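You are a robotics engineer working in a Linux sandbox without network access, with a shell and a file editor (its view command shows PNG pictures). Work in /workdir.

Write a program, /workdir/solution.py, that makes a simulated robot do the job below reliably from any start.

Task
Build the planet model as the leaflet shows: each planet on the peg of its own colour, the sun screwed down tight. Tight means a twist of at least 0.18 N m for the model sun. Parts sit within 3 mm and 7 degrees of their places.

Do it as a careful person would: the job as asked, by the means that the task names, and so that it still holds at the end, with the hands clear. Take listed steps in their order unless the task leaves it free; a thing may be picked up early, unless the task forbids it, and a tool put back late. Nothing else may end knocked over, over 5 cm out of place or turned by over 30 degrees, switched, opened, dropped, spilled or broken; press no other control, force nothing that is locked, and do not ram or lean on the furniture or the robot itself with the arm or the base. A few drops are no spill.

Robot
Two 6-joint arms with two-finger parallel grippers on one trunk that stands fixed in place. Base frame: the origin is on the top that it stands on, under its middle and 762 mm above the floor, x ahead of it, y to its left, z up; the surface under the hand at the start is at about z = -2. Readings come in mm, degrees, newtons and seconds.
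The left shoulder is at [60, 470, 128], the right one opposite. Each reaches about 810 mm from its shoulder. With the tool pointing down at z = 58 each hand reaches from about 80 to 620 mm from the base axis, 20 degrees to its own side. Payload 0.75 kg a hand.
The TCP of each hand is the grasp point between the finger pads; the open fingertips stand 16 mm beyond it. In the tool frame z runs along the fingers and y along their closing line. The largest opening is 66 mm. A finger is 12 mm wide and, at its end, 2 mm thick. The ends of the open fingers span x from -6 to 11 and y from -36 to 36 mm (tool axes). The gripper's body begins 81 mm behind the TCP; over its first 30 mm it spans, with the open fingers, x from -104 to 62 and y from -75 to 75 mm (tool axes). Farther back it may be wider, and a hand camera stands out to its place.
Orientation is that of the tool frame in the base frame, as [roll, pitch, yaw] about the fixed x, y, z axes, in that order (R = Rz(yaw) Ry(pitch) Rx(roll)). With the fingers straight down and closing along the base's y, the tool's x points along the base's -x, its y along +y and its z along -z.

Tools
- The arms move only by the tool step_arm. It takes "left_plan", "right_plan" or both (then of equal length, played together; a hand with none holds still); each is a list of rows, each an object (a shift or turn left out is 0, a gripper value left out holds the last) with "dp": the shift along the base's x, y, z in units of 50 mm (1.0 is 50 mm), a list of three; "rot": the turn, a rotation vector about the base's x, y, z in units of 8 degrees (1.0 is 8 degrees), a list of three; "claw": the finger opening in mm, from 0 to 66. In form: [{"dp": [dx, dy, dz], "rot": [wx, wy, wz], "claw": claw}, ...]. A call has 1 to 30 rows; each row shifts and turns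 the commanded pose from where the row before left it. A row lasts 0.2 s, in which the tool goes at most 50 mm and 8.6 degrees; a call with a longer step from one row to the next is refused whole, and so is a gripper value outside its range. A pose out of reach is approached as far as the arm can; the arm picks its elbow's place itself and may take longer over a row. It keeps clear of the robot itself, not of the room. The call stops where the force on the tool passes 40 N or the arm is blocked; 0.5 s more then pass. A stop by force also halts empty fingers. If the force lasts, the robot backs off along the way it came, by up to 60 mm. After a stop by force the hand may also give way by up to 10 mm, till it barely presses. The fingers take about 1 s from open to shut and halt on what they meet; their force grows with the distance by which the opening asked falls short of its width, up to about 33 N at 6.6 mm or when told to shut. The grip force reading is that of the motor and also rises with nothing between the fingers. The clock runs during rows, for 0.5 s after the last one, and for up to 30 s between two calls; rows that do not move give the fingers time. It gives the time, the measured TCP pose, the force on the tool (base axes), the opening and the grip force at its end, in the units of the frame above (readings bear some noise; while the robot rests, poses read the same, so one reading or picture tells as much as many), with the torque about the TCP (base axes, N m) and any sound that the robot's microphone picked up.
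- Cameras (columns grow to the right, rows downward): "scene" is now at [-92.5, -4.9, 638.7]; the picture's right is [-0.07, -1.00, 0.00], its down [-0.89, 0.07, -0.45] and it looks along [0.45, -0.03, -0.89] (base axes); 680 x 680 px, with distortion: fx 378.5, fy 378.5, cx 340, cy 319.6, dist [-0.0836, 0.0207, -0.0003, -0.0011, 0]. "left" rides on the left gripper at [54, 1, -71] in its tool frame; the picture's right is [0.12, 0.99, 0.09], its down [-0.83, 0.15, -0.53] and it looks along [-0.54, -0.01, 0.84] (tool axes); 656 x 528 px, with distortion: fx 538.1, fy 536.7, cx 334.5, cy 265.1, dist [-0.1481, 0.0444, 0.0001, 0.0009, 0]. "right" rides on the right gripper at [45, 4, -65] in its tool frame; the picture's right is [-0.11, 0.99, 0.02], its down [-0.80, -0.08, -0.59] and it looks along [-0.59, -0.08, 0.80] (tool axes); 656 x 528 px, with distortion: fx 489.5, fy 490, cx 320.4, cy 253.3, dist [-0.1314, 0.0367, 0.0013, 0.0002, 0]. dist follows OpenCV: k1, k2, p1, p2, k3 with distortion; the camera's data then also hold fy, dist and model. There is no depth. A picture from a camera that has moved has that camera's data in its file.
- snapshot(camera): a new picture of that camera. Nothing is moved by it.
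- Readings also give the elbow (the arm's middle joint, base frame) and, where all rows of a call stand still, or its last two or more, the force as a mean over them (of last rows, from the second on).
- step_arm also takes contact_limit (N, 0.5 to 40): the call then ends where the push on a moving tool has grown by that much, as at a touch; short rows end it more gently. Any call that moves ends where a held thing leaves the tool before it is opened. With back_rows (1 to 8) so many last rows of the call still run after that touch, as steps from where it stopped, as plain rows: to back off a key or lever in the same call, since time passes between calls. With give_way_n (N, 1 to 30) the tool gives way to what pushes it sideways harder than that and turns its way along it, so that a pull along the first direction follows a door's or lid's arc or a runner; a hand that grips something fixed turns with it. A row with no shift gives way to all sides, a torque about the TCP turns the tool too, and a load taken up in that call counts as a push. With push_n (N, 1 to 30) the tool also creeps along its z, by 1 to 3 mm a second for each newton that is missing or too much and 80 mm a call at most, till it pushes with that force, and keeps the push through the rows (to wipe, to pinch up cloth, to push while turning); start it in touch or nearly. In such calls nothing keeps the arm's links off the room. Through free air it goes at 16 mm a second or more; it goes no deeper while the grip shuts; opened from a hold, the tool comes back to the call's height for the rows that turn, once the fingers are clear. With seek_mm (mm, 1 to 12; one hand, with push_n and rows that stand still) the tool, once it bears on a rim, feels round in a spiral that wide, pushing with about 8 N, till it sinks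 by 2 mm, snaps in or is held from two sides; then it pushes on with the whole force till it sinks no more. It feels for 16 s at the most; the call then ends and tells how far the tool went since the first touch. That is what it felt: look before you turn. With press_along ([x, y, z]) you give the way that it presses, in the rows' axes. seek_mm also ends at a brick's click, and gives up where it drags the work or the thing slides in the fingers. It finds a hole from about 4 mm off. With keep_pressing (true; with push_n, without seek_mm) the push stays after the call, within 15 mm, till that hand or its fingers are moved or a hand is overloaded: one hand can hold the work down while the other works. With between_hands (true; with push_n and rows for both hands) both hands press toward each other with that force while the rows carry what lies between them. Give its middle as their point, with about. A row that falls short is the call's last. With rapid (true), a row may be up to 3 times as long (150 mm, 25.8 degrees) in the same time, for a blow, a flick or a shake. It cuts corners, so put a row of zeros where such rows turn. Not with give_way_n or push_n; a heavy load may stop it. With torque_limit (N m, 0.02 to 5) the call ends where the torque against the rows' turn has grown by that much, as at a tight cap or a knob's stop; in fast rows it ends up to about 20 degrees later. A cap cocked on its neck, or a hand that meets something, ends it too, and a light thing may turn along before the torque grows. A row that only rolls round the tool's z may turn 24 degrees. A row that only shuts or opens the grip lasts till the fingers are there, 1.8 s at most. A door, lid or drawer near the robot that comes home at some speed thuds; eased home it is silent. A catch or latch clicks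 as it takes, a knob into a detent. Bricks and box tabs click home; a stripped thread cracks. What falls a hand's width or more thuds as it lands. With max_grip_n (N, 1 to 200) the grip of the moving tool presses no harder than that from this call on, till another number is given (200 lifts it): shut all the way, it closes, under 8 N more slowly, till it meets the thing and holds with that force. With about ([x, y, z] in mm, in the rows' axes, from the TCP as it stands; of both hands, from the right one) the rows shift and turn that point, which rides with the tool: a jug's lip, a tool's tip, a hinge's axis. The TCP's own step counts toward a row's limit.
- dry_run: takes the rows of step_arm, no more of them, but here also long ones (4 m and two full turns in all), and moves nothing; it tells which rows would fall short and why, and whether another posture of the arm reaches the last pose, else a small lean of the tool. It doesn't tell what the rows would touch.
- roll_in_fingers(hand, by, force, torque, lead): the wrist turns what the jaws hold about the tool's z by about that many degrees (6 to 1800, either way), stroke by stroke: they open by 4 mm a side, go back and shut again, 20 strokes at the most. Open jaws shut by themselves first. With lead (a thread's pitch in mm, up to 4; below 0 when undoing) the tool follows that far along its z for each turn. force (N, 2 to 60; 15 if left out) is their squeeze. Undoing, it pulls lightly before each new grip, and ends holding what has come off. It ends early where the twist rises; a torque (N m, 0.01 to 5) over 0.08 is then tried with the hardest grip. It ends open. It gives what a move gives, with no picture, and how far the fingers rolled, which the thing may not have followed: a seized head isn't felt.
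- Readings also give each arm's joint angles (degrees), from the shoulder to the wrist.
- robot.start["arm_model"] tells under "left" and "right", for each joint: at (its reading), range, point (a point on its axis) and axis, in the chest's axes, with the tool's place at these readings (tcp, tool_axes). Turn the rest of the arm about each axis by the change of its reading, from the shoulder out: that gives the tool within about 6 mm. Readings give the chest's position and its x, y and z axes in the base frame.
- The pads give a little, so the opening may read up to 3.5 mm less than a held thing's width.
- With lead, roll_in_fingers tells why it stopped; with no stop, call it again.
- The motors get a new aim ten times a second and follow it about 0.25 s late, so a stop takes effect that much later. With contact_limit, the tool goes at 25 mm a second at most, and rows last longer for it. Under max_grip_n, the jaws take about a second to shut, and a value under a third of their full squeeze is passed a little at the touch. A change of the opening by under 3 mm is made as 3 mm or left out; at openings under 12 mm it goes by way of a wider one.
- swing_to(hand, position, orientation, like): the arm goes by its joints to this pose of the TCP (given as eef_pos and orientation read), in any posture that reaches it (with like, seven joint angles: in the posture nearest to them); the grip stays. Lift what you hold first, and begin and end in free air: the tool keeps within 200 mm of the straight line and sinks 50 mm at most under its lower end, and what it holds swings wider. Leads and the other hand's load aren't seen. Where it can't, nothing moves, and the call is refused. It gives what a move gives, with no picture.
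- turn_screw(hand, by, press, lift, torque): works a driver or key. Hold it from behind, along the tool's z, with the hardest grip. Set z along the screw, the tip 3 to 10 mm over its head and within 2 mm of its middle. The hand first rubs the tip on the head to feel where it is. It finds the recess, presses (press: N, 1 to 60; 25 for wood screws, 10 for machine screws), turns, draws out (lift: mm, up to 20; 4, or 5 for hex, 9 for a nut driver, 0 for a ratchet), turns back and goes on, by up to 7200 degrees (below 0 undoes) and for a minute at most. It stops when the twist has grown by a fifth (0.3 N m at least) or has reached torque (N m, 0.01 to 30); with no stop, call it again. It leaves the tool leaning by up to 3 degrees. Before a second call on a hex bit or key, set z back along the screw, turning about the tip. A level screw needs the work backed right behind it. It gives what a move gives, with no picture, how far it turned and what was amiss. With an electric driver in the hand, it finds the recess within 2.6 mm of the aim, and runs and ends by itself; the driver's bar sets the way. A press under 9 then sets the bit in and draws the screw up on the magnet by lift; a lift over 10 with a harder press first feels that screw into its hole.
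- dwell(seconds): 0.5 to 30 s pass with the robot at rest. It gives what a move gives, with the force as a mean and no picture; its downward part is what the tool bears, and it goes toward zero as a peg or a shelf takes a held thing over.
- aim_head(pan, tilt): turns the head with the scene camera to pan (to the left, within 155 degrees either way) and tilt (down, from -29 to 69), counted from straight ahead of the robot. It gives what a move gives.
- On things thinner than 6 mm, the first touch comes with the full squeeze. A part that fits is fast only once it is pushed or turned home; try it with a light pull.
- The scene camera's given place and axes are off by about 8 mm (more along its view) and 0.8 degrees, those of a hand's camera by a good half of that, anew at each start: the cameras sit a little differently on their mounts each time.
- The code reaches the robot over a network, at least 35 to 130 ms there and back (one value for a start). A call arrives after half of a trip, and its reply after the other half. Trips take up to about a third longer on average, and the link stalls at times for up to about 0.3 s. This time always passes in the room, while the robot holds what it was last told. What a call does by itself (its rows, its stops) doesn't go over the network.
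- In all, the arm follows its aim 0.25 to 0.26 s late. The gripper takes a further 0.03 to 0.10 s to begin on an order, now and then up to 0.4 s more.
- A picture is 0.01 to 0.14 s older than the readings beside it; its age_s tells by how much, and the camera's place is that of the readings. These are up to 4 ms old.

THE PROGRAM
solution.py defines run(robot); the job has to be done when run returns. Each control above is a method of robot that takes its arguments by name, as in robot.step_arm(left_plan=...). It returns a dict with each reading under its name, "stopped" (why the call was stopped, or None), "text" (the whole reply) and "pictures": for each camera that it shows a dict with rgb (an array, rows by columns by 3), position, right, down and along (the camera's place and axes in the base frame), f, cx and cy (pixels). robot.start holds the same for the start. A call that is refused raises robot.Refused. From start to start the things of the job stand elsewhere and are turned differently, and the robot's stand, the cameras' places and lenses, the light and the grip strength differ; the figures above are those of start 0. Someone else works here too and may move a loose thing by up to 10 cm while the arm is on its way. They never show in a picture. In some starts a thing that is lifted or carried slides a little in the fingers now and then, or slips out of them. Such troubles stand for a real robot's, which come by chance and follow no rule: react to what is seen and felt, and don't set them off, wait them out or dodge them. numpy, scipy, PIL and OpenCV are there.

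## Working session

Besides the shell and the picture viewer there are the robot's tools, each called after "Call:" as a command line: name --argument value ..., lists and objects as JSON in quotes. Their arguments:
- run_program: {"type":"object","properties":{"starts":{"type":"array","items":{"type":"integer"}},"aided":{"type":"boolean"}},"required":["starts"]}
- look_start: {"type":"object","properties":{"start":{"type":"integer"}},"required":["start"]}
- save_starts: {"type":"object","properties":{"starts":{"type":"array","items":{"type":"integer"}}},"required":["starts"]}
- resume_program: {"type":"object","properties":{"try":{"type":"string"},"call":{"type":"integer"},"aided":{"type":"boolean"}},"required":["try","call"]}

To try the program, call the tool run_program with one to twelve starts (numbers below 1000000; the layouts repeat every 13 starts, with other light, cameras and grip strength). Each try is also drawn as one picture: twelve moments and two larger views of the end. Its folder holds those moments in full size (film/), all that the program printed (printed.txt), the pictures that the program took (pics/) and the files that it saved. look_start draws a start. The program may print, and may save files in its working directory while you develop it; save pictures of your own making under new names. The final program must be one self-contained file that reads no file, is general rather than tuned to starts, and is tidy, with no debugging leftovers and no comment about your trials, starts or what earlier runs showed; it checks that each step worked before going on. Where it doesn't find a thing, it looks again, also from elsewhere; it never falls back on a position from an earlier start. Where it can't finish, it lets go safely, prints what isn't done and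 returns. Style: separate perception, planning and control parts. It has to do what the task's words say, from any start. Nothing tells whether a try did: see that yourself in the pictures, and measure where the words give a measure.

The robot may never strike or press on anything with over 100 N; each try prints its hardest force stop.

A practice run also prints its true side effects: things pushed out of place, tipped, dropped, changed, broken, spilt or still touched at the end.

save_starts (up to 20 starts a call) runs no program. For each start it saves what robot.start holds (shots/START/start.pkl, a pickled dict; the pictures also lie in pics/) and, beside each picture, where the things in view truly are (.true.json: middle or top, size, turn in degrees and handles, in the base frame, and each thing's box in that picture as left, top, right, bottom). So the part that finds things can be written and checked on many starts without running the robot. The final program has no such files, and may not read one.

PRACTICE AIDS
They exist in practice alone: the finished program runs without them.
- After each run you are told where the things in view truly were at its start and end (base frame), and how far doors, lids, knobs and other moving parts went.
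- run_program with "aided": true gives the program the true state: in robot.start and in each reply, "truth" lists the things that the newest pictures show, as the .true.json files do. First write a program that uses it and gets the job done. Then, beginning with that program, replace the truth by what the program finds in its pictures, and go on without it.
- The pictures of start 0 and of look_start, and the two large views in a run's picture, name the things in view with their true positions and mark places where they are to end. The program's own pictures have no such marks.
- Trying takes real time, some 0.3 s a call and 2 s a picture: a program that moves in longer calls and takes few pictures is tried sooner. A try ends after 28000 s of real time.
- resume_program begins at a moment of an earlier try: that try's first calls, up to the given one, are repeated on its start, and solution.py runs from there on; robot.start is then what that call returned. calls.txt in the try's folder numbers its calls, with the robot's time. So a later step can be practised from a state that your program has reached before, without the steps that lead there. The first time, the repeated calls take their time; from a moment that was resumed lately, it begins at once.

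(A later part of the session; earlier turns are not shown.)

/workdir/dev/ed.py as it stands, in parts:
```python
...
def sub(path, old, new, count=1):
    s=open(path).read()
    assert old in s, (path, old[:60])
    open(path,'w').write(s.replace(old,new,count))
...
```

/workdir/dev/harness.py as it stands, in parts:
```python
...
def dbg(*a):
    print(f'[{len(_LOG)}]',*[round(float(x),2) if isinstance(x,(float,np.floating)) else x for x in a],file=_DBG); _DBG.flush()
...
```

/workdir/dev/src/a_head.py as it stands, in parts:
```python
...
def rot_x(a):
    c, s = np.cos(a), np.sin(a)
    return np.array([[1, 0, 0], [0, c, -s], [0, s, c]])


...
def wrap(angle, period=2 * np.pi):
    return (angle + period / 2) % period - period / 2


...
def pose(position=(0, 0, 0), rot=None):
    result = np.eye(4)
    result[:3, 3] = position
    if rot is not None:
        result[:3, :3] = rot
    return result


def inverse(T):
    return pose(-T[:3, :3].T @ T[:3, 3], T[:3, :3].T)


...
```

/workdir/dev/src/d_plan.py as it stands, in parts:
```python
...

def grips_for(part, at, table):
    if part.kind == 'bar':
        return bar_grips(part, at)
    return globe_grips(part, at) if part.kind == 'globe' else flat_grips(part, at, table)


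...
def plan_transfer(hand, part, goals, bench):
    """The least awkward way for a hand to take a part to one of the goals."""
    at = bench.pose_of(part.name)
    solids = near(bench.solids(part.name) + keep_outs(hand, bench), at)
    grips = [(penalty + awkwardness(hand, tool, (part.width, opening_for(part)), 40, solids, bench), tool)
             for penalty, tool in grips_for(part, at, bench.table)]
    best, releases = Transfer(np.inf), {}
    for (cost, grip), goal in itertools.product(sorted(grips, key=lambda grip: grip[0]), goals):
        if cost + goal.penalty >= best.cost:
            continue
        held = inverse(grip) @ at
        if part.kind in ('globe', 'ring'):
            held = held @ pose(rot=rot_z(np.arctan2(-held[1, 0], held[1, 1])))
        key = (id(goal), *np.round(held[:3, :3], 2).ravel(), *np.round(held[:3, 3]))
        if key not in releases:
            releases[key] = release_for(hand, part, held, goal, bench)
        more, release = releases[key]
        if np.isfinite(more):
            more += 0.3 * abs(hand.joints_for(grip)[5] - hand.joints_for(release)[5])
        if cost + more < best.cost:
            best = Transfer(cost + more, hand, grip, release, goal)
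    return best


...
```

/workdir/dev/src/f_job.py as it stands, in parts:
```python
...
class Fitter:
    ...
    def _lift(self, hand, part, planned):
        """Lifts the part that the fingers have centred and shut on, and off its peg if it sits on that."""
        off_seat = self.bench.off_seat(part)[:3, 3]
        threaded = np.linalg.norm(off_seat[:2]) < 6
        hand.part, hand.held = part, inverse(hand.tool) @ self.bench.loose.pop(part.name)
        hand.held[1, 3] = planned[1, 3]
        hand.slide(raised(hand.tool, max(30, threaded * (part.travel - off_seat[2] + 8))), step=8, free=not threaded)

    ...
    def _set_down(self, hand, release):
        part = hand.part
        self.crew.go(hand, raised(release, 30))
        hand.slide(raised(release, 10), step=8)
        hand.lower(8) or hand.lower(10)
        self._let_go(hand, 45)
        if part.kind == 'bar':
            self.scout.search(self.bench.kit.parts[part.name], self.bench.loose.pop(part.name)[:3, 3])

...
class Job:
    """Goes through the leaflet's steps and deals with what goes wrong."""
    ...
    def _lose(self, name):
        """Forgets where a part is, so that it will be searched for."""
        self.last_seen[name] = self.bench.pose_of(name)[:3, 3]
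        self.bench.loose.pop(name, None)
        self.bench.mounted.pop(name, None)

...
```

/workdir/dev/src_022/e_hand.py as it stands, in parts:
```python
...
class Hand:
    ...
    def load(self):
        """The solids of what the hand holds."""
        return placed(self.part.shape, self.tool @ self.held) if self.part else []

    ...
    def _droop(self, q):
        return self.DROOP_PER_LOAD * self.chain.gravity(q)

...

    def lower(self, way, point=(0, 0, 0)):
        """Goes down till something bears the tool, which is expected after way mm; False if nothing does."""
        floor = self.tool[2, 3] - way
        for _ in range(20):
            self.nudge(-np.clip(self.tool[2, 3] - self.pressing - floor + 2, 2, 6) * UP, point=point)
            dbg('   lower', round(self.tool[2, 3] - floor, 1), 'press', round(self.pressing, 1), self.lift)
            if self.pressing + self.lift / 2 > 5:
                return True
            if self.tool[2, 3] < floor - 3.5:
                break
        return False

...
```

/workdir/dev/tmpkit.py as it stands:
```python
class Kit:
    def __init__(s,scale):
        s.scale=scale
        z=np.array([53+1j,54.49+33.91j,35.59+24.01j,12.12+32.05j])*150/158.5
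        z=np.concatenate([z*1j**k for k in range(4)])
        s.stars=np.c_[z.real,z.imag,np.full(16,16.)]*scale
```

```bash
cd /workdir && cat dev/src/b_kit.py; cat dev/harness.py; cat dev/x_flip.py; cat /tmp/p.py; cat dev/x_dropf.py
```

```text
# ======================================================================================
# Shapes: the gripper, the kit and the leaflet's plan
# ======================================================================================

FINGER_TIP = 16.5


def finger_section(z, side, opening, margin=0.0):
    """The four corners of a finger's cross-section at z, in the tool's axes."""
    back = min(FINGER_TIP - z, 63.5)
    inner, outer = opening / 2 - margin, opening / 2 + 1.6 + 0.27 * back + margin
    front = 8.5 + 0.33 * back + margin
    corners = (-1.5 - 0.16 * back - margin, inner), (-1.5 - 0.46 * back - margin, outer), (front, inner), (front, outer)
    return np.array([(x, side * y, z) for x, y in corners])


def slab_span(origin, direction, half):
    """Where lines enter and leave the slabs from -half to half."""
    direction = np.where(np.abs(direction) < 1e-9, 1e-9, direction)
    a, b = (-half - origin) / direction, (half - origin) / direction
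    return np.minimum(a, b), np.maximum(a, b)


def round_span(origin, direction, radius):
    """Where lines enter and leave a circle or ball round zero; an empty span where they miss it."""
    a = np.maximum((direction ** 2).sum(axis=1), 1e-12)
    b = (origin * direction).sum(axis=1) / a
    square = b * b - ((origin ** 2).sum(axis=1) - radius ** 2) / a
    root = np.where(square > 0, np.sqrt(np.abs(square)), -1.0)
    return -b - root, -b + root


def segment(a, b, spacing):
    count = int(np.clip(np.linalg.norm(b - a) / spacing, 2, 20))
    return a + np.outer((np.arange(count) + 0.5) / count, b - a), np.tile(unit(b - a), (count, 1))


def circle(centre, u, v, count):
    angles = (np.arange(count) + 0.5) * 2 * np.pi / count
    cos, sin = np.cos(angles)[:, None], np.sin(angles)[:, None]
    return centre + cos * u + sin * v, unit(cos * v - sin * u)


def joined(pieces):
    return tuple(np.vstack(part) for part in zip(*pieces)) if pieces else (np.zeros((0, 3)), np.zeros((0, 3)))


class Block:
    """An upright box; with no height it is a square drawn on a face."""

    def __init__(self, x, length, width, bottom, top, yaw=0.0):
        self.place = pose([x, 0, (bottom + top) / 2], rot_z(yaw))
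        self.half = np.array([length, width, top - bottom]) / 2

    def outline(self, eye):
        eye = carry(inverse(self.place), eye)
        pieces = []
        for axis, a, b in itertools.product(range(3), (-1, 1), (-1, 1)):
            signs = np.roll([0, a, b], axis)
            flat = self.half[2] == 0
            if (signs[2] > 0 if flat else np.any(signs * eye > self.half)):
                reach = np.eye(3)[axis] * self.half
                pieces.append(segment(signs * self.half - reach, signs * self.half + reach, 1.5))
        points, along = joined(pieces)
        return carry(self.place, points), along @ self.place[:3, :3].T

    def span(self, origin, direction, margin):
        enter, leave = slab_span(carry(inverse(self.place), origin), direction @ self.place[:3, :3],
                                 np.maximum(self.half + margin, 0))
        return enter.max(axis=1), leave.min(axis=1)

    def distance(self, points):
        beyond = np.abs(carry(inverse(self.place), points)) - self.half
        return np.linalg.norm(np.maximum(beyond, 0), axis=1) + np.minimum(beyond.max(axis=1), 0)


class Drum:
    """An upright cylinder; rims tells which of its lower and upper edges show as lines."""

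    def __init__(self, x, radius, bottom, top, rims=(True, True)):
        self.centre = np.array([x, 0, (bottom + top) / 2])
        self.radius, self.half, self.rims = radius, (top - bottom) / 2, rims

    def outline(self, eye):
        count = int(np.clip(self.radius * max(4, 800 / np.linalg.norm(eye - self.centre)), 12, 90))
        u, v = np.eye(3)[:2] * self.radius
        pieces = [circle(self.centre + side * self.half * UP, u, v, count)
                  for side, drawn in zip((-1, 1), self.rims) if drawn]
        away = (eye - self.centre)[:2]
        if self.half > 0 and np.linalg.norm(away) > self.radius:
            spread = np.arccos(self.radius / np.linalg.norm(away))
            for angle in np.arctan2(away[1], away[0]) + np.array([-spread, spread]):
                middle = self.centre + rot_z(angle) @ u
                pieces.append(segment(middle - self.half * UP, middle + self.half * UP, 0.8))
        return joined(pieces)

    def span(self, origin, direction, margin):
        origin = origin - self.centre
        low, high = slab_span(origin[:, 2], direction[:, 2], max(self.half + margin, 0))
        enter, leave = round_span(origin[:, :2], direction[:, :2], self.radius + margin)
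        return np.maximum(low, enter), np.minimum(high, leave)

    def distance(self, points):
        local = points - self.centre
        beyond = np.c_[np.linalg.norm(local[:, :2], axis=1) - self.radius, np.abs(local[:, 2]) - self.half]
        return np.linalg.norm(np.maximum(beyond, 0), axis=1) + np.minimum(beyond.max(axis=1), 0)


class Ball:
    """A sphere round its part's origin."""

    def __init__(self, radius):
        self.radius = radius

    def outline(self, eye):
        share = min(self.radius / np.linalg.norm(eye), 0.99)
        u = unit(np.cross(eye, [0.3, 0.9, 0.1]))
        v = np.cross(unit(eye), u)
        size = self.radius * np.sqrt(1 - share ** 2)
        return circle(eye * share ** 2, u * size, v * size, 100)

    def span(self, origin, direction, margin):
        return round_span(origin, direction, self.radius + margin)

    def distance(self, points):
        return np.linalg.norm(points, axis=1) - self.radius


class Placed:
    """A solid that has been moved to a pose."""

    def __init__(self, solid, place):
        self.solid, self.place, self.back = solid, place, inverse(place)

    def outline(self, eye):
        points, along = self.solid.outline(carry(self.back, eye))
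        return carry(self.place, points), along @ self.place[:3, :3].T

    def span(self, origin, direction, margin):
        return self.solid.span(carry(self.back, origin), direction @ self.place[:3, :3], margin)

    def distance(self, points):
        return self.solid.distance(carry(self.back, points))


def placed(shape, place):
    """A shape, which is a list of solids, moved to a pose."""
    return [Placed(solid, place) for solid in shape]


def gap_to(shape, points):
    return min((solid.distance(points).min() for solid in shape), default=np.inf)


def hidden_by(shape, eye, points, margin):
    """Which points the shape, grown by margin, hides from the eye."""
    hidden = np.zeros(len(points), bool)
    for solid in shape:
        enter, leave = solid.span(points, eye - points, margin)
        hidden |= (leave > enter + 1e-9) & (leave > 0) & (enter < 1)
    return hidden


# Each planet's radius and its peg's distance from the post.
PLANETS = {'mercury': (9, 40), 'venus': (11, 50), 'earth': (11.5, 56), 'mars': (10, 68),
           'jupiter': (19, 76), 'saturn': (15.5, 92), 'uranus': (14, 94), 'neptune': (13.5, 104)}
# The arms from the bottom up: the planets of the long and the short end, and where the long end points.
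ARMS = {'white': ('neptune', 'uranus', 0), 'orange': ('saturn', 'jupiter', 270),
        'pink': ('mars', 'earth', 45), 'purple': ('venus', 'mercury', 135)}
LEAFLET_ORDER = (*ARMS, 'sun', *PLANETS, 'ring')
# How much redder and how much bluer than the wooden bench each thing is, as logarithms of ratios to green.
TINTS = {'sun': (0.16, -0.9), 'mercury': (-0.06, 0.15), 'venus': (-0.03, -0.07), 'earth': (-0.6, 0.44),
         'mars': (0.6, -0.17), 'jupiter': (0.15, -0.19), 'saturn': (0.01, -0.5), 'uranus': (-0.47, 0.19),
         'neptune': (-0.36, 0.83), 'white': (-0.13, 0.2), 'orange': (0.43, -0.74), 'pink': (0.35, 0.46),
         'purple': (0.25, 0.88), 'ring': (-0.04, 0.0), 'base': (-0.25, 0.8), 'tray': (-0.1, 0.42),
         'land': (-0.66, -0.39)}


@dataclass
class Part:
    name: str
    kind: str                   # base, arm, globe or ring; bar for an arm that is taken by its bar
    shape: list
    width: float                # between the fingers
    carrier: str = None         # the part that it sits on
    seat: np.ndarray = None     # its pose on the carrier
    travel: float = 0.0         # how far above its seat it is just clear of the carrier
    foot: float = 0.0           # how far its underside lies below its origin
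    hub_turn: float = 0.0       # of an arm's square hub against its bar
    thread: float = 0.0         # how much of the way down it has to be screwed

    @cached_property
    def surface(self):
        """Some points on the part."""
        return np.vstack([solid.outline(1e3 * eye)[0][::6] for solid in self.shape for eye in np.eye(3) - 0.2])

    @property
    def least_width(self):
        return (0.5 if self.kind == 'bar' else 0.8) * self.width

    def by_bar(self):
        """An arm as it is handled while it lies on its side or back."""
        return replace(self, kind='bar', width=2 * np.linalg.norm(self.shape[1].half[1:]))

    def lying(self, azimuth):
        """The turn of a globe that lies on its side with its stem towards azimuth."""
        stem = self.shape[1].radius
        tilt = np.arctan2(stem, self.foot) + np.arccos(self.width / 2 / np.hypot(stem, self.foot))
        return rot_z(azimuth) @ rot_y(-tilt)


@dataclass
class Tray:
    place: np.ndarray
    length: float           # between the middles of its side walls
    room: float             # how much free air there is between it and the machines at the back of the bench

    FLOOR = 3.5
    HEIGHT = 12.0

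    @property
    def width(self):
        return 0.96 * self.length

    def holds(self, point):
        return np.abs(carry(inverse(self.place), point)[:2]).max() < self.length / 2 + 5

    @property
    def backdrop(self):
        """The space behind the tray that a hand has to keep out of."""
        return Placed(Block(self.width / 2 + self.room + 100, 200, self.length + 60, 40, 220), pose(self.place[:3, 3]))

    @property
    def walls(self):
        sides = [(self.width, self.length), (self.length, self.width)] * 2
        return [Placed(Block(across / 2, 5, along + 5, 0, self.HEIGHT), self.place @ pose(rot=rot_z(k * np.pi / 2)))
                for k, (across, along) in enumerate(sides)]


class Kit:
    """The parts of the model at one scale."""

    def __init__(self, scale):
        self.scale = s = scale
        quarter = np.array([50.14 + 1.73j, 51.06 + 32.9j, 33.32 + 23.25j, 10.99 + 30.51j])
        spots = np.concatenate([quarter * 1j ** k for k in range(4)])
        self.stars = np.c_[spots.real, spots.imag, np.full(16, 16.0)] * s
        self.parts = {}

        def drum(x, radius, bottom, top, rims=(True, True)):
            return Drum(x * s, radius * s, bottom * s, top * s, rims)

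        def block(x, length, width, bottom, top, yaw=0.0):
            return Block(x * s, length * s, width * s, bottom * s, top * s, yaw)

        def add(name, kind, shape, width, carrier=None, at=(0, 0, 0), yaw=0.0, travel=0.0, foot=0.0, hub_turn=0.0):
            self.parts[name] = Part(name, kind, shape, width * s, carrier, pose(np.multiply(at, s), rot_z(yaw)),
                                    travel * s, foot * s, hub_turn)

        upper, lower = (False, True), (True, False)
        add('base', 'base', [drum(0, 75, 0, 11.7), drum(0, 71.1, 11.7, 16, upper), drum(0, 16, 16, 20),
                             block(0, 8, 8, 20, 65), drum(0, 2.9, 65, 79, (False, False))], 8)
        for level, (name, (far, near, bearing)) in enumerate(ARMS.items()):
            ends = {far: PLANETS[far][1], near: -PLANETS[near][1]}
            turn = np.radians(bearing % 90)
            shape = [block(0, 24, 24, 0, 11.8, turn),
                     block((ends[far] + ends[near]) / 2, ends[far] - ends[near], 10.2, 0.2, 6.2),
                     block(0, 8.7, 8.7, 0, 0, turn), block(0, 8.7, 8.7, 11.8, 11.8, turn)]
            for x in ends.values():
                shape += [drum(x, 7.5, 0, 11.8), drum(x, 2.85, 11.8, 20.5, lower)]
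            height = 20 + 12 * level
            add(name, 'arm', shape, 24, 'base', (0, 0, height), np.radians(bearing), 83 - height, hub_turn=turn)
            for planet, x in ends.items():
                radius = PLANETS[planet][0]
                foot = radius + 11
                shape = [Ball(radius * s), drum(0, 6.95, -foot, 0, lower)]
                if planet == 'saturn':
                    radius = 18.6
                    shape.append(drum(0, radius, -5.2, -3.8))
                add(planet, 'globe', shape, 2 * radius, name, (x, 0, 12 + foot), travel=12.5, foot=foot)
        shape = [Ball(23.95 * s), drum(0, 8.75, -46, 0, lower)]
        add('sun', 'globe', shape, 48, 'base', (0, 0, 114), travel=15.5, foot=46)
        self.parts['sun'].thread = 7.2 * s
        add('ring', 'ring', [drum(0, 27, 0, 6), drum(0, 16.1, 6, 6, upper)], 54, 'saturn', (0, 0, -3.8), travel=19)



# ---- development harness ----
import pickle as _pk, traceback as _tb, time as _time, glob as _glob
np.set_printoptions(precision=2,suppress=True,linewidth=220)
_LOG=[]; _DBG=open('dbg.txt','w'); _TRUTH={}; _T0=_time.time(); NOTES={'fits':[],'states':[]}; _LAST={}
TRUE={'base':'star base','sun':'model sun','ring':'planet ring',**{n:n+' orbit arm' for n in ARMS},**{n:'planet '+n for n in PLANETS}}
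def dbg(*a):
    print(f'[{len(_LOG)}]',*[round(float(x),2) if isinstance(x,(float,np.floating)) else x for x in a],file=_DBG); _DBG.flush()
def show(T): return f'{np.round(T[:3,3],1)} yaw {np.degrees(yaw_of(T)):.1f} tilt {np.round(np.degrees(T[:2,2]),1)}'
def manner(T): return f'h{np.degrees(np.arctan2(-T[0,1],T[1,1])):.0f}p{np.degrees(np.arctan2(-T[2,0],-T[2,2])):.0f}'
def force(h): return _LAST['r'][h.side+'_force']
def truth(n):
    t=_TRUTH.get(TRUE[n]); return t and f"<{n} {[int(x) for x in t['centre']]} y{t['yaw']:.0f} t{t['tilt']}>"
def note(what,view,shape,fit,start,*more):
    NOTES['fits'].append((view.index,what,visible_outline(view,shape,fit.pose)[1].astype(np.float32)))
    dbg('  fit',what,np.round(twist_between(start,fit.pose)*[1,1,1,57,57,57],1),round(fit.support,2),fit.count,*more)
class _Robot:
    def __init__(s,r):
        s._r=r; s.start=dict(r.start); s.Refused=r.Refused; _LAST['r']=r.start; _TRUTH.update({t['name']:t for t in r.start.get('truth',[])})
    def __getattr__(s,n):
        f=getattr(s._r,n)
        def g(**k):
            if len(_LOG)>globals().get('CAP',1100): raise _Stop()
            r=f(**k); c=dict(r); _TRUTH.update({t['name']:t for t in r.get('truth',[])})
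            if 'left_force' in r: _LAST['r']=r
            c['pictures']={h:{a:(b if a!='rgb' else cv2.imencode('.png',b,[cv2.IMWRITE_PNG_COMPRESSION,1])[1].tobytes()) for a,b in p.items()} for h,p in r.get('pictures',{}).items()}
            _LOG.append(dict(call=n,args=k,reply=c))
            extra=[l for l in r['text'].split('\n') if not l.startswith(('left_','right_','t:','chest','head pan','taken','left joints allow','right joints allow','stops so far'))]
            if extra: dbg('  ROBOT',n,extra)
            return r
        return g
_vi=View.__init__
def _vinit(s,picture,camera=None,tool=None,opening=None):
    _vi(s,picture,camera,tool,opening)
    if _LOG and _LOG[-1]['call']=='snapshot': _LOG[-1]['view']=(camera,tool,opening); s.index=len(_LOG)
View.__init__=_vinit
def _state(j):
    b=j.bench
    return _pk.loads(_pk.dumps(dict(call=len(_LOG),t=_LAST['r']['t'],key=[_LAST['r'][h.side+'_eef_pos'] for h in j.crew.hands],scale=b.kit.scale,table=b.table,base=b.base,loose=b.loose,mounted=b.mounted,
        trays={k:(t.place,t.length) for k,t in b.trays.items()},out=[h.side for h in j.crew.out],last=j.last_seen,model=j.crew.robot.start['arm_model'],
        hands=[(h.calibration.values,h.calibration.stated_mount,h.calibration.frame,h.aim) for h in j.crew.hands])))
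def _restore(j,S):
    b=j.bench; b.kit=Kit(S['scale']); b.table=S['table']; b.base=S['base']; b.loose=dict(S['loose']); b.mounted=dict(S['mounted']); b.trays={k:Tray(*v[:2],{'left':34,'right':95}[k]) for k,v in S['trays'].items()}
    j.crew.out=[h for h in j.crew.hands if h.side in S['out']]; j.last_seen=S['last']
    for h,(v,m,f,a) in zip(j.crew.hands,S['hands']): h.calibration=Calibration(h.chain,m,v); h.calibration.frame=f; h.aim=a
_mount=Job.mount
class _Stop(Exception): pass
def _m(j,name):
    NOTES['states'].append(_state(j)); _pk.dump(NOTES['states'],open('states.pkl','wb'))
    dbg('=====',name,'t',_LAST['r']['t'],'real',round(_time.time()-_T0),'cpu',round(_time.process_time()))
    if name==globals().get('STOP_AT'): raise _Stop()
    _mount(j,name)
Job.mount=_m
_run=run
def run(robot):
    R=_Robot(robot)
    try:
        if robot.start['t']>5:
            key=np.array([robot.start[s+'_eef_pos'] for s in ('left','right')])
            S=min((S for f in _glob.glob('/workdir/runs/*/states.pkl') for S in _pk.load(open(f,'rb'))),key=lambda S:np.abs(key-S['key']).sum())
            dbg('resumed',S['call'],S['t'],robot.start['t'],np.abs(key-S['key']).sum()); R.start.setdefault('arm_model',S['model'])
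            Job.prepare=lambda j:_restore(j,S)
        _run(R)
    except _Stop: pass
    except Exception: print(_tb.format_exc()[-700:]); dbg(_tb.format_exc())
    finally:
        dbg('END',_LAST['r']['t'],'real',round(_time.time()-_T0),'cpu',round(_time.process_time()))
        _pk.dump(dict(log=_LOG,notes=NOTES,start={k:v for k,v in robot.start.items()}),open('log.pkl','wb'))

_bar_grips=bar_grips; _rest=resting_places; _tilt=tilt_of
def _diag_grips(part, at):
    for askew in (-48,-44,44,48):
        for x in (28,):
            for heading in (0,180):
                for pitch in (0,15):
                    rot = rot_x(np.radians(askew)) @ tool_rot(heading, pitch)
                    yield (48-abs(askew))/4, at @ pose([x,0,3] - rot @ [3.5, 0, FINGER_TIP - 4.5], rot)
def _lay(j,name,spot,roll,first):
    global bar_grips,resting_places
    b=j.bench; part=b.kit.parts[name]
    def rest(hand,part,bench):
        return [Goal(pose([*spot,b.table-np.min(part.surface@rot_x(np.radians(r))[2])],rot_x(np.radians(r))),False,0) for r in (roll,-roll)]
    resting_places=rest
    if first: bar_grips=_diag_grips
    try:
        dbg('LAY',name,roll)
        j.fitter.deliver(j.fitter.take(part.by_bar()))
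    except Trouble as t:
        if name in b.loose: j._lose(name)
        j._recover(t)
        if j.crew.holder: j.fitter.deliver(j.crew.holder)
        else: j.scout.search(part,j.last_seen[name])
    finally: resting_places=_rest; bar_grips=_bar_grips
def _build(j):
    for name,spot,rolls in PLAN:
        for k,roll in enumerate(rolls):
            if k==0 or 50<tilt_of(j.bench.loose[name])<110: _lay(j,name,spot,roll,k==0)
        dbg('LIES',truth(name))
        j.mount(name)
Job.build=_build
PLAN=[('white',(100,220),(90,135)),('orange',(360,20),(90,)),('pink',(360,20),(90,138)),('purple',(270,210),(90,138))]

_flat=flat_grips
def _odd_grips(part, at, table):
    for heading in ((90,270) if not part.hub_turn else (0,90,180,270)):
        for pitch in (40,30,20):
            rot = tool_rot(heading + np.degrees(part.hub_turn), pitch); lean = np.sin(np.radians(pitch))
            yield (40-pitch)*0.5, at @ pose((6.8 + 5 * abs(lean)) * UP - rot @ [3.5 + 3 * lean, 0, FINGER_TIP], rot)
def _drop(j, name, spot, rng, pitches=(-85,-75,-65,85,75,65)):
    global flat_grips
    b=j.bench; part=b.kit.parts[name]
    flat_grips=_odd_grips
    try: hand=j.fitter.take(part)
    finally: flat_grips=_flat
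    def options():
        for pitch in pitches:
            for h in range(60,130,10):
                for yaw in rng.permutation(np.arange(0,360,10)):
                    T=pose([*spot,b.table+h],tool_rot(yaw,pitch))
                    q=hand.calibration.readings_for(T,6)
                    if q is None or not hand.reaches(raised(T,60)): continue
                    body=carry(T,HAND_BODY)
                    if min(body[:,2].min(),carry(T@hand.held,part.surface)[:,2].min())<b.table+18 or gap_to(b.solids()+keep_outs(hand,b),body)<20 or body[:,0].max()>450 or abs(q[3])>2.2: continue
                    yield T,pitch,h,yaw
    T,*what=next(options())
    dbg('DROP',name,what,tilt_of(T@hand.held))
    j.crew.go(hand,raised(T,50)); hand.slide(T); hand.part=None; hand.set_fingers(66)
    hand.slide(raised(T,60),step=30)
    return hand
```

```bash
cd /workdir && ls runs | tail -12; for r in 023_start75 024_start75; do echo == $r; grep -nE "=====|DROP|TROUBLE|resumed|LIES|END|found " runs/$r/dbg.txt | cut -c1-170; done; echo; grep -nE "=====|TROUBLE|found " runs/022_start61/dbg.txt | cut -c1-170 | head -14; sed -n 1,5p runs/023_start75/calls.txt
```

```text
021_start59
021_start62
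021_start63
021_start64
022_start61
022_start68
022_start70
022_start75
022_start76
023_start75
024_start75
025_start75
== 023_start75
1:[0] resumed 62 109.4 109.5 0.3
11:[11] DROP white 110 160 230
13:[26] LIES <white [110, 135, 3] y-130 t0>
24:[36] DROP orange 110 160 80
25:[51] LIES <orange [369, 217, 11] y-105 t132>
28:[53] TROUBLE the pink is not as it was
29:[53] TROUBLE the pink is not as it was
32:[57] found model [222.8 -26.9  -7.3] yaw -135.9 tilt [-0. -0.] <base [208, -20, 31] y-132 t0>
43:[67] DROP purple 110 160 290
44:[81] LIES <purple [133, 312, 3] y-116 t0>
45:[82] END 272.8 real 298 cpu 11
== 024_start75
1:[0] resumed 62 109.4 109.5 0.3
10:[11] DROP white [-85, 120, np.int64(60)] 125.6
12:[26] LIES <white [27, 60, 3] y-22 t90>
21:[36] DROP orange [-75, 120, np.int64(170)] 114.8
23:[51] LIES <orange [376, 22, 11] y101 t6>
31:[61] DROP pink [-85, 120, np.int64(170)] 115.06
32:[75] LIES <pink [340, 242, 17] y-85 t0>
43:[85] DROP purple [-85, 120, np.int64(190)] 124.68
44:[100] LIES <purple [120, 311, 3] y115 t0>
45:[101] END 300.4 real 178 cpu 10

11:[33] found model [226.3 -24.   -0.7] yaw -136.9 tilt [-0.1 -0.1] <base [231, -18, 36] y-134 t0>
25:[39] found model [225.8 -24.   -1. ] yaw -136.9 tilt [-0. -0.] <base [231, -18, 36] y-134 t0>
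35:[60] ===== white t 110.0 real 129 cpu 21
78:[98] ===== orange t 170.7 real 212 cpu 24
117:[132] ===== pink t 221.1 real 289 cpu 27
130:[143] TROUBLE stopped in row 10 (left hand): the held thing left the tool; the commanded pose is now the measured one
133:[148] found model [226.4 -23.7  -1.1] yaw -136.9 tilt [-0.   0.1] <base [231, -18, 36] y-134 t0>
137:[152] found pink [353.9  55.    7.7] yaw -97.3 tilt [-34.7   1.3] <pink [358, 56, 8] y-96 t138>
178:[190] TROUBLE the pink is not seen on its seat
181:[194] found model [225.9 -23.7  -0.6] yaw -136.9 tilt [0.1 0. ] <base [231, -18, 36] y-134 t0>
198:[219] found pink [223.7 -26.8  38.8] yaw -91.2 tilt [0.8 1.2] <pink [231, -24, 42] y-91 t180>
201:[221] TROUBLE the pink is not as it was
204:[225] found model [226.3 -24.   -1.2] yaw -136.9 tilt [-0.   0.2] <base [231, -18, 36] y-134 t0>
208:[227] ===== purple t 445.9 real 596 cpu 102
1 4.4 s step_arm
2 6.6 s step_arm
3 6.7 s snapshot
4 14.2 s step_arm
5 14.3 s snapshot
```

```bash
cd /workdir && cat dev/src/a_head.py | sed -n 1,110p; cat dev/ed.py
```

```text
"""Builds the planet model: four orbit arms on the post, the sun screwed down, eight planets, the ring.

The file has five parts: geometry, the kit's shapes, perception, planning and control.
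Lengths are in mm; poses are 4 x 4 matrices in the robot's base frame unless said otherwise.
"""
import copy
import itertools
from dataclasses import dataclass, replace
from functools import cached_property

import cv2
import numpy as np
from scipy.optimize import least_squares
from scipy.spatial.transform import Rotation


# ======================================================================================
# Geometry and kinematics
# ======================================================================================

UP = np.array([0.0, 0.0, 1.0])


def rot_x(a):
    c, s = np.cos(a), np.sin(a)
    return np.array([[1, 0, 0], [0, c, -s], [0, s, c]])


def rot_y(a):
    c, s = np.cos(a), np.sin(a)
    return np.array([[c, 0, s], [0, 1, 0], [-s, 0, c]])


def rot_z(a):
    c, s = np.cos(a), np.sin(a)
    return np.array([[c, -s, 0], [s, c, 0], [0, 0, 1]])


def rot_of(vector):
    return cv2.Rodrigues(np.array(vector, float))[0]


def vector_of(rot):
    return Rotation.from_matrix(rot).as_rotvec()


def unit(v):
    v = np.asarray(v, float)
    return v / np.maximum(np.linalg.norm(v, axis=-1, keepdims=True), 1e-12)


def wrap(angle, period=2 * np.pi):
    return (angle + period / 2) % period - period / 2


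def grid(*ranges):
    """All combinations of evenly spaced values; each range is given as first, last and count."""
    return np.array(list(itertools.product(*(np.linspace(*spec) for spec in ranges))))


def pose(position=(0, 0, 0), rot=None):
    result = np.eye(4)
    result[:3, 3] = position
    if rot is not None:
        result[:3, :3] = rot
    return result


def inverse(T):
    return pose(-T[:3, :3].T @ T[:3, 3], T[:3, :3].T)


def carry(T, points):
    return np.asarray(points, float) @ T[:3, :3].T + T[:3, 3]


def shifted(T, shift):
    return pose(T[:3, 3] + shift, T[:3, :3])


def raised(T, height):
    return shifted(T, UP * height)


def drawn_up(tool, way):
    """A tool pose moved as straight up as keeps what lies between the fingers clear of both."""
    return shifted(tool, way * unit(UP - tool[2, 1] * tool[:3, 1]))


def nudged(T, twist):
    """T shifted by twist[:3] and turned about its own origin by twist[3:], both in the outer axes."""
    return pose(T[:3, 3] + twist[:3], rot_of(twist[3:]) @ T[:3, :3])


def twist_between(A, B):
    return np.r_[B[:3, 3] - A[:3, 3], vector_of(B[:3, :3] @ A[:3, :3].T)]


def yaw_of(T):
    return np.arctan2(T[1, 0] - T[0, 1], T[0, 0] + T[1, 1])


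def tilt_of(T):
    """The angle in degrees between the z axis of T and the vertical."""
    return np.degrees(np.arccos(np.clip(T[2, 2], -1, 1)))


def levelled(T):
    return pose(T[:3, 3], rot_z(yaw_of(T)))


import os; os.chdir('/workdir/dev/src')
def sub(path, old, new, count=1):
    s=open(path).read()
    assert old in s, (path, old[:60])
    open(path,'w').write(s.replace(old,new,count))
def between(path, a, b, new):
    s=open(path).read(); i=s.index(a); j=s.index(b,i+1) if b else len(s)
    open(path,'w').write(s[:i]+new+s[j:])
```

```bash
cd /workdir && python - <<'E'
exec(open('/workdir/dev/ed.py').read())
sub('d_plan.py','''def grips_for(part, at, table):''','''def squared(part, held):
    """A part's pose in the tool once the fingers are shut; they turn a bar flat against their pads."""
    if part.kind != 'bar':
        return held
    bar, askew = part.shape[1].place, wrap(np.arctan2(held[1, 2], held[1, 1]), np.pi / 2)
    return held @ bar @ pose(rot=rot_x(askew)) @ inverse(bar)


def grips_for(part, at, table):''')
sub('d_plan.py','''        held = inverse(grip) @ at
''','''        held = squared(part, inverse(grip) @ at)
''')
sub('f_job.py','''        hand.part, hand.held = part, inverse(hand.tool) @ self.bench.loose.pop(part.name)
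        hand.held[1, 3] = planned[1, 3]
''','''        hand.part, hand.held = part, squared(part, inverse(hand.tool) @ self.bench.loose.pop(part.name))
        hand.held[1, 3] = squared(part, planned)[1, 3]
''')
sub('../harness.py',"""            dbg('resumed',S['call']""","""            if 'STATE' in globals(): S=next(S for S in _pk.load(open(f'/workdir/runs/{STATE[0]}/states.pkl','rb')) if S['call']==STATE[1])
            dbg('resumed',S['call']""")
E
cat > dev/x_lost.py <<'E'

_build0=Job.build
def _build(j):
    for h in j.crew.hands: h.aim=h.q+h._droop(h.q)*0
    j.crew.out=[j.crew.left]
    for n,p in LOST.items():
        j._lose(n); j.last_seen[n]=np.array([*p,10.])
    _build0(j)
Job.build=_build
E
python -c "
import pickle
print([S['call'] for S in pickle.load(open('runs/022_start75/states.pkl','rb'))][:5])
print([S['call'] for S in pickle.load(open('runs/022_start61/states.pkl','rb'))][:5])"
sed -n '60,66p;110,116p' runs/023_start75/calls.txt; sed -n '141,150p' runs/022_start61/calls.txt
echo "STATE=('022_start61',132); LOST={'pink':(330,60)}; STOP_AT='purple'" > /tmp/p.py; dev/mk.sh dev/x_lost.py /tmp/p.py
```

```text
[62, 99, 135, 165, 194]
[60, 98, 132, 227, 259]
60 98.5 s snapshot
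61 109.4 s step_arm
62 109.5 s snapshot
63 109.7 s snapshot
64 116.9 s step_arm
65 117.0 s snapshot
66 119.1 s step_arm
110 207.8 s step_arm
111 207.8 s snapshot
112 212.7 s step_arm
113 212.7 s snapshot
114 215.7 s step_arm
115 215.7 s snapshot
116 217.3 s step_arm
141 235.7 s step_arm
142 235.8 s snapshot
143 239.4 s step_arm
144 240.5 s step_arm
145 241.9 s step_arm
146 243.7 s step_arm
147 246.0 s step_arm
148 246.0 s snapshot
149 248.5 s step_arm
150 248.6 s snapshot
```

Call:
resume_program --try "022_start61" --call 148 --aided true

```text
start 61: the program ran to its end; ended at 420 s after 77 calls; force stops 0; side effects: none; picture: runs/026_start61/film.png
truly, at the start (base frame, mm): star base middle [334.0, -37.0, 36.0], turned -87.0 degrees; white orbit arm middle [245.0, 210.0, 19.0], turned 100.0 degrees; orange orbit arm middle [296.0, 229.0, 19.0], turned -80.0 degrees; pink orbit arm middle [349.0, 265.0, 19.0], turned -79.0 degrees; purple orbit arm middle [410.0, 263.0, 19.0], turned 114.0 degrees; planet mercury middle [415.0, -331.0, 15.0], turned 45.0 degrees; planet venus middle [303.0, -417.0, 17.0], turned -82.0 degrees; planet earth middle [345.0, -280.0, 18.0], turned -61.0 degrees; planet mars middle [260.0, -280.0, 16.0], turned -57.0 degrees; planet jupiter middle [335.0, -345.0, 25.0], turned -143.0 degrees; planet saturn middle [274.0, -358.0, 22.0], turned -80.0 degrees; planet uranus middle [356.0, -393.0, 20.0], turned 32.0 degrees; planet neptune middle [401.0, -279.0, 20.0], turned 129.0 degrees; planet ring middle [418.0, 157.0, 13.0], turned -77.0 degrees; model sun middle [425.0, -438.0, 35.0], turned -110.0 degrees; parts tray middle [324.0, 224.0, 5.0], turned -80.0 degrees
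truly, at the end (base frame, mm): star base middle [231.0, -18.0, 36.0], turned -134.0 degrees; white orbit arm middle [228.0, -21.0, 29.0], turned -137.0 degrees; orange orbit arm middle [226.0, -12.0, 40.0], turned 133.0 degrees; pink orbit arm middle [231.0, -24.0, 52.0], turned -91.0 degrees; purple orbit arm middle [410.0, 263.0, 19.0], turned 114.0 degrees; planet mercury middle [415.0, -331.0, 15.0], turned 45.0 degrees; planet venus middle [303.0, -417.0, 17.0], turned -82.0 degrees; planet earth middle [345.0, -280.0, 18.0], turned -61.0 degrees; planet mars middle [260.0, -280.0, 16.0], turned -57.0 degrees; planet jupiter middle [335.0, -345.0, 25.0], turned -143.0 degrees; planet saturn middle [274.0, -358.0, 22.0], turned -80.0 degrees; planet uranus middle [356.0, -393.0, 20.0], turned 32.0 degrees; planet neptune middle [401.0, -279.0, 20.0], turned 129.0 degrees; planet ring middle [418.0, 157.0, 13.0], turned -77.0 degrees; blunt pencil middle [280.0, 443.0, 0.0], turned 96.0 degrees; blunt pencil middle [284.0, 408.0, 0.0], turned 96.0 degrees
```

```bash
cd /workdir && cut -c1-190 runs/026_start61/dbg.txt | grep -vE "   model|fit model|   tray|   bring|   lower" | head -70
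```

```text
[0] resumed 132 221.1 246.0 159.4
[1] ===== pink t 246.0 real 278 cpu 1
[3]   fit spot pink [347.8  55.4  14.3 -96.4 110.5 -38.4] 0.63 255
[3]   fit spot purple [409.6 251.2   9.    0.3  -0.1 113. ] 0.67 153
[3]  
[3] found pink [347.8  55.4  14.3] yaw -91.6 tilt [36.8 -3. ] <pink [358, 56, 8] y-96 t138>
[3] plan right 25.2 15 h84p32 h-0p-15
[6]   fit loose pink [-2.3  0.1  0.9  0.8 -0.9  0.1] 0.68 281
[8]   fit loose pink [-0.5  0.6  0.3  0.2 -0.1 -0.1] 0.64 331
[12] gripped 4.7 11.57
[14]   fit held pink [-0.1 -1.6  0.5 -0.3 -0.3  0.5] 0.72 130 2
[14] deliver 15.4 15 h-1p-15
[22]   fit spot pink [  76.2 -222.8   15.2  -45.  -154.4   45.9] 0.73 242
[22] 
[22] found pink [  76.2 -222.8   15.2] yaw 138.4 tilt [-19.3 -25.5] <pink [75, -222, 6] y147 t147>
[22] plan right 20.3 15 h144p-8 h180p18
[24]   fit loose pink [-3.8  1.9  2.4 -0.1 -2.  -0.3] 0.62 232
[26]   fit loose pink [ 0.3 -1.4  0.  -0.4 -0.4 -0.6] 0.72 235
[30] gripped 4.7 11.57
[32]   fit held pink [ 0.4 -1.1 -0.4 -0.4  1.1 -1. ] 0.92 66 1
[32] deliver 15.5 15 h-179p19
[45]   fit spot pink [  92.4 -202.3   -2.7   -1.    -4.3  165.5] 0.71 330
[45] 
[45] found pink [  92.4 -202.3   -2.7] yaw 166.4 tilt [-1.  -2.8] <pink [93, -199, 7] y167 t0>
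[45] plan right 2.9 0.0 h31p2 h133p-0
[47]   fit loose pink [-1.3  0.1  0.4 -1.2  0.2  0. ] 0.79 322
[49]   fit loose pink [-0.7 -0.8 -0.1 -0.9  0.8  0.1] 0.73 215
[53] gripped 22.3 23.47
[55]   fit held pink [-0.4 -0.1 -0.5 -1.1  1.6  0.1] 0.84 90 1
[55] deliver 0.2 0.0 h133p2
[57]   fit held pink [-0.2  0.1 -1.8  1.3  2.3 -0. ] 0.79 91 2
[59]   fit held pink [ 0.1 -0.1  0.3  0.  -0.  -0.2] 0.78 91 2
[62] hover [ 0.29 -0.17 37.23] aim [0. 0. 0.]
[71] lowered [-0.29  0.07  0.01] of 38.14 True
[72]   fit held pink [-0.1  0.1 -0.3 -0.4 -0.2 -0.2] 0.73 92 2
[72] checked [-0.29  0.07  0.01] 0.32
[77]   fit on seat pink [ 0.  -0.2  0.2 -0.5 -0.   0.1] 0.71 129
[77] RESULT pink [0.2 0.  0.2] yaw 0.1 tilt [-0.5 -0. ] <pink [231, -24, 52] y-91 t0> <base [231, -18, 36] y-134 t0>
[77] ===== purple t 419.7 real 519 cpu 58
[77] END 419.7 real 519 cpu 58
```

View /workdir/runs/026_start61/film.png

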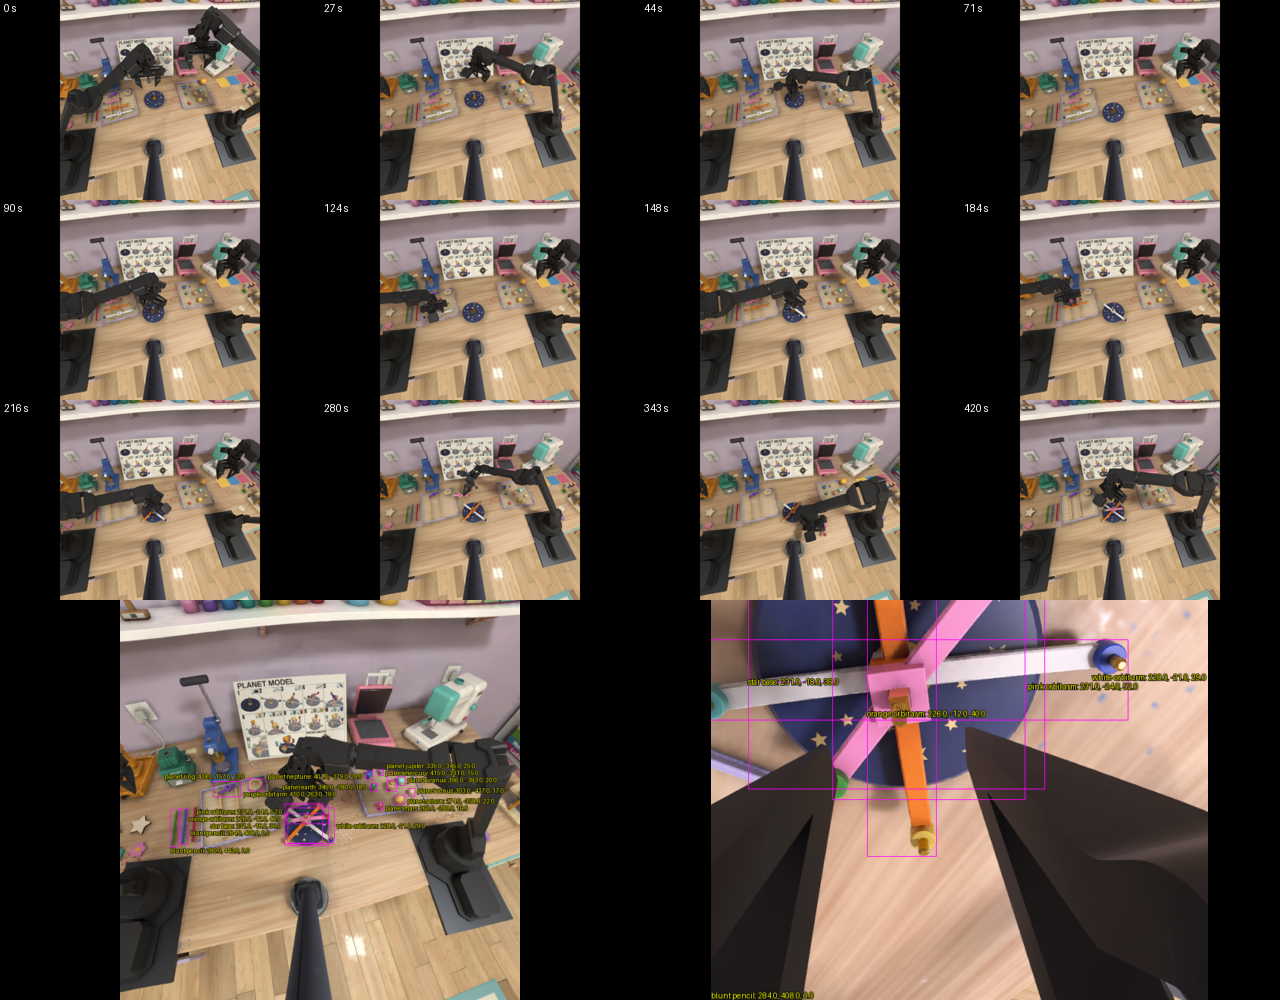

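```bash
cd /workdir && cat dev/ld.py | head -60; cat > /tmp/t.py <<'E'
import pickle,numpy as np
np.set_printoptions(precision=1,suppress=True,linewidth=200)
L=pickle.load(open('/workdir/runs/026_start61/log.pkl','rb'))['log']
for i in list(range(11,22))+list(range(29,45)):
    c=L[i]; r=c['reply']
    t=[(t['centre'],t['yaw'],t['tilt']) for t in r.get('truth',[]) if t['name'].startswith('pink')]
    if c['call']=='snapshot': print(i+1,'snap',t); continue
    print(i+1,len(c['args']['right_plan']),r['right_eef_pos'],r['right_orientation'],r['right_force'],r['right_gripper_width'],t,[l for l in r['text'].split('\n') if 'sound' in l or 'heard' in l])
E
python /tmp/t.py
```

```text
import pickle,os,glob
_src=sorted(glob.glob('/workdir/dev/src/*.py'))
for _f in _src: exec(compile(open(_f).read(),_f,'exec'))
if 'Kit' not in globals(): exec(open('/workdir/dev/tmpkit.py').read())
np.set_printoptions(precision=2,suppress=True,linewidth=220)
class Run:
    def __init__(s,name):
        s.dir=f'/workdir/runs/{name}'; d=pickle.load(open(s.dir+'/log.pkl','rb')); s.log=d['log']; s.notes=d['notes']; s.start=d['start']
    def pic(s,i):
        p=dict(list(s.log[i-1]['reply']['pictures'].values())[0]); p['rgb']=cv2.imdecode(np.frombuffer(p['rgb'],np.uint8),1); return p
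    def view(s,i):
        v=View(s.pic(i),*s.log[i-1].get('view',())); v.index=i; return v
    def snaps(s,cam=None): return [i+1 for i,l in enumerate(s.log) if l['call']=='snapshot' and cam in (None,l['args']['camera'])]
    def truth(s,i=None):
        T={t['name']:t for t in s.start.get('truth',[])}
        for l in s.log[:i]: T.update({t['name']:t for t in l['reply'].get('truth',[])})
        return T
def draw(v,bodies=(),crop=None,size=440,label=''):
    pts=[visible_outline(v,sh,T,[s for b in bodies if b[0] is not sh for s in placed(*b)])[1] for sh,T in bodies]
    if crop is None: c=np.array([328,264.]); h=328
    elif crop=='auto':
        P=pts[0] if len(pts[0]) else np.array([[0,0],[656,528.]]); c=(P.min(0)+P.max(0))/2; h=(P.max(0)-P.min(0)).max()/2+15
    else: c=v.project(crop[0])[0]; h=crop[1]*v.matrix[0,0]/np.linalg.norm(crop[0]-v.eye)
    k=size/(2*h); M=np.array([[k,0,size/2-k*c[0]],[0,k,size/2-k*c[1]]])
    im=cv2.warpAffine(v.rgb,M,(size,size),flags=cv2.INTER_CUBIC if k>1 else cv2.INTER_LINEAR)
    for P,col in zip(pts,[(0,255,0),(255,0,0)]+[(0,255,255)]*30):
        for p in P@M[:,:2].T+M[:,2]: cv2.circle(im,tuple(np.round(p*16).astype(int)),10,col,-1,cv2.LINE_AA,4)
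    im=np.ascontiguousarray(im[::-1,::-1]) if v.tool is not None else im
    cv2.putText(im,f'{getattr(v,"index","")} {label}',(3,14),0,0.45,(255,255,0),1,cv2.LINE_AA)
    return im
def sheet(ims,cols=3,out='/tmp/a.png'):
    ims=list(ims)
    while len(ims)%cols: ims.append(np.zeros_like(ims[0]))
    cv2.imwrite(out,np.vstack([np.hstack(ims[i:i+cols]) for i in range(0,len(ims),cols)])[...,::-1])
import time
QUIET=[False]
def dbg(*a):
    if not QUIET[0]: print(*a)
def note(what,view,shape,fit,start,*more): dbg('  fit',what,np.round(twist_between(start,fit.pose)*[1,1,1,57,57,57],1),round(fit.support,2),fit.count,*more)
def show(T): return f'{np.round(T[:3,3],1)} yaw {np.degrees(yaw_of(T)):.1f} tilt {np.round(np.degrees(T[:2,2]),1)}'
def manner(T): return f'h{np.degrees(np.arctan2(-T[0,1],T[1,1])):.0f}p{np.degrees(np.arctan2(-T[2,0],-T[2,2])):.0f}'
def truth(n): return ''
class _Fake:
    def __init__(s,start): s.start=start
def job_at(r,k):
    """the job as it was when its k-th part was begun"""
    S=r.notes['states'][k]; st=dict(r.start); st.setdefault('arm_model',S['model'])
    st['pictures']=dict(st['pictures'])
    for side in ('left','right'):
        if side not in st['pictures']: st['pictures'][side]=r.pic(r.snaps(side)[0])
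    j=Job(_Fake(st))
    b=j.bench; b.kit=Kit(S['scale']); b.table=S['table']; b.base=S['base']; b.loose=dict(S['loose']); b.mounted=dict(S['mounted']); b.trays={k:Tray(*v[:2],{'left':34,'right':95}[k]) for k,v in S['trays'].items()}
    for h,(v,m,f,a) in zip(j.crew.hands,S['hands']): h.calibration=Calibration(h.chain,m,v); h.calibration.frame=f; h.aim=h.q=a
    j.call=S['call']
    return j
12 3 [360.8, 37.1, 32.7] [137.8, 28.8, -121.4] [-2.7, -2.9, 1.7] 4.7 [([359.0, 57.0, 10.0], -97.0, 126)] []
13 5 [359.7, 36.9, 63.4] [137.8, 29.3, -121.3] [0.9, -0.3, -1.4] 4.7 [([359.0, 56.0, 39.0], -97.0, 125)] []
14 snap [([359.0, 56.0, 39.0], -97.0, 125)]
15 25 [71.2, -168.0, 57.9] [-136.3, -11.2, 166.5] [-0.6, -0.4, 0.2] 4.7 [([99.0, -202.0, 51.0], 146.0, 43)] []
16 4 [72.3, -166.3, 39.0] [-136.2, -11.0, 165.8] [-1.3, 1.0, 5.4] 5.0 [([99.0, -200.0, 34.0], 145.0, 41)] []
17 5 [70.3, -167.4, 33.6] [-135.3, -10.8, 165.2] [-2.4, -1.0, 6.9] 5.3 [([98.0, -201.0, 30.0], 146.0, 40)] []
18 4 [70.8, -167.5, 33.5] [-135.3, -10.7, 165.2] [-0.8, -1.6, 6.3] 5.3 [([99.0, -201.0, 30.0], 146.0, 40)] []
19 3 [72.5, -167.2, 31.1] [-135.5, -11.4, 165.9] [0.4, -0.9, 0.5] 20.5 [([75.0, -222.0, 6.0], 147.0, 147)] []
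20 6 [74.1, -132.8, 61.7] [-135.6, -11.9, 166.0] [-0.6, -2.8, 0.5] 20.5 [([75.0, -222.0, 6.0], 147.0, 147)] []
21 19 [89.8, -268.0, 231.8] [177.3, -7.8, -97.8] [0.0, 2.4, 1.8] 65.7 [([75.0, -222.0, 6.0], 147.0, 147)] []
22 snap [([75.0, -222.0, 6.0], 147.0, 147)]
30 3 [29.7, -216.1, 13.3] [-133.6, -4.0, -45.1] [-0.2, -0.7, 1.8] 4.7 [([75.0, -222.0, 8.0], 147.0, 140)] []
31 5 [28.6, -215.1, 44.0] [-133.5, -3.5, -45.0] [0.8, 0.7, -1.4] 4.7 [([76.0, -222.0, 38.0], 146.0, 140)] []
32 snap [([76.0, -222.0, 38.0], 146.0, 140)]
33 23 [60.7, -168.4, 55.3] [136.7, 14.9, -15.7] [-0.3, -2.4, 0.5] 4.7 [([98.0, -203.0, 47.0], 158.0, 45)] []
34 4 [59.8, -168.5, 37.0] [136.7, 14.5, -16.1] [-0.2, 1.6, 4.0] 4.7 [([97.0, -203.0, 29.0], 158.0, 44)] []
35 5 [57.6, -168.9, 31.9] [136.0, 14.0, -16.6] [-0.2, 0.4, 6.0] 5.0 [([95.0, -203.0, 26.0], 159.0, 43)] []
36 4 [56.9, -168.7, 28.3] [135.8, 13.8, -16.9] [-2.1, -2.1, 4.7] 5.3 [([95.0, -203.0, 23.0], 159.0, 42)] []
37 4 [57.0, -168.6, 26.4] [135.8, 13.7, -17.0] [-2.2, -2.4, 4.5] 5.3 [([95.0, -203.0, 22.0], 159.0, 42)] []
38 4 [56.6, -168.9, 24.3] [135.5, 13.6, -17.1] [-2.1, -2.8, 5.0] 5.6 [([95.0, -203.0, 20.0], 160.0, 42)] []
39 5 [55.7, -168.4, 18.5] [135.4, 13.6, -17.2] [-1.5, -2.7, 6.5] 6.2 [([94.0, -203.0, 16.0], 160.0, 41)] []
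40 5 [55.4, -168.4, 16.3] [135.3, 13.6, -17.3] [-1.5, -3.4, 12.5] 6.2 [([94.0, -202.0, 15.0], 161.0, 40)] []
41 4 [55.4, -168.5, 16.5] [135.2, 13.6, -17.3] [-1.6, -2.7, 9.5] 5.9 [([94.0, -202.0, 15.0], 162.0, 40)] []
42 3 [55.6, -166.9, 15.1] [136.2, 14.5, -16.2] [0.0, -0.3, -0.4] 21.1 [([93.0, -199.0, 7.0], 167.0, 0)] []
43 6 [54.4, -135.6, 46.6] [136.4, 14.9, -15.7] [-0.7, -2.5, -0.7] 21.1 [([93.0, -199.0, 7.0], 167.0, 0)] []
44 20 [88.3, -269.1, 231.8] [177.1, -7.5, -97.1] [0.0, 2.6, 0.8] 66.0 [([93.0, -199.0, 7.0], 167.0, 0)] []
45 snap [([93.0, -199.0, 7.0], 167.0, 0)]
```

```bash
cd /workdir && python - <<'E'
exec(open('/workdir/dev/ed.py').read())
sub('e_hand.py','def lower(self, way, point=(0, 0, 0)):','def lower(self, way, point=(0, 0, 0), firmness=5.0):')
sub('e_hand.py','if self.pressing + self.lift / 2 > 5:','if self.pressing + self.lift / 2 > firmness:')
sub('f_job.py','''        hand.lower(8) or hand.lower(10)
''','''        for way in (8, 4, 4):
            if hand.lower(way, firmness=8):
                break
''')
E
echo "STATE=('022_start75',62); LOST={'white':(110,135),'orange':(350,200)}; STOP_AT='pink'" > /tmp/p.py; dev/mk.sh dev/x_lost.py /tmp/p.py
```

```text
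(no output)
```

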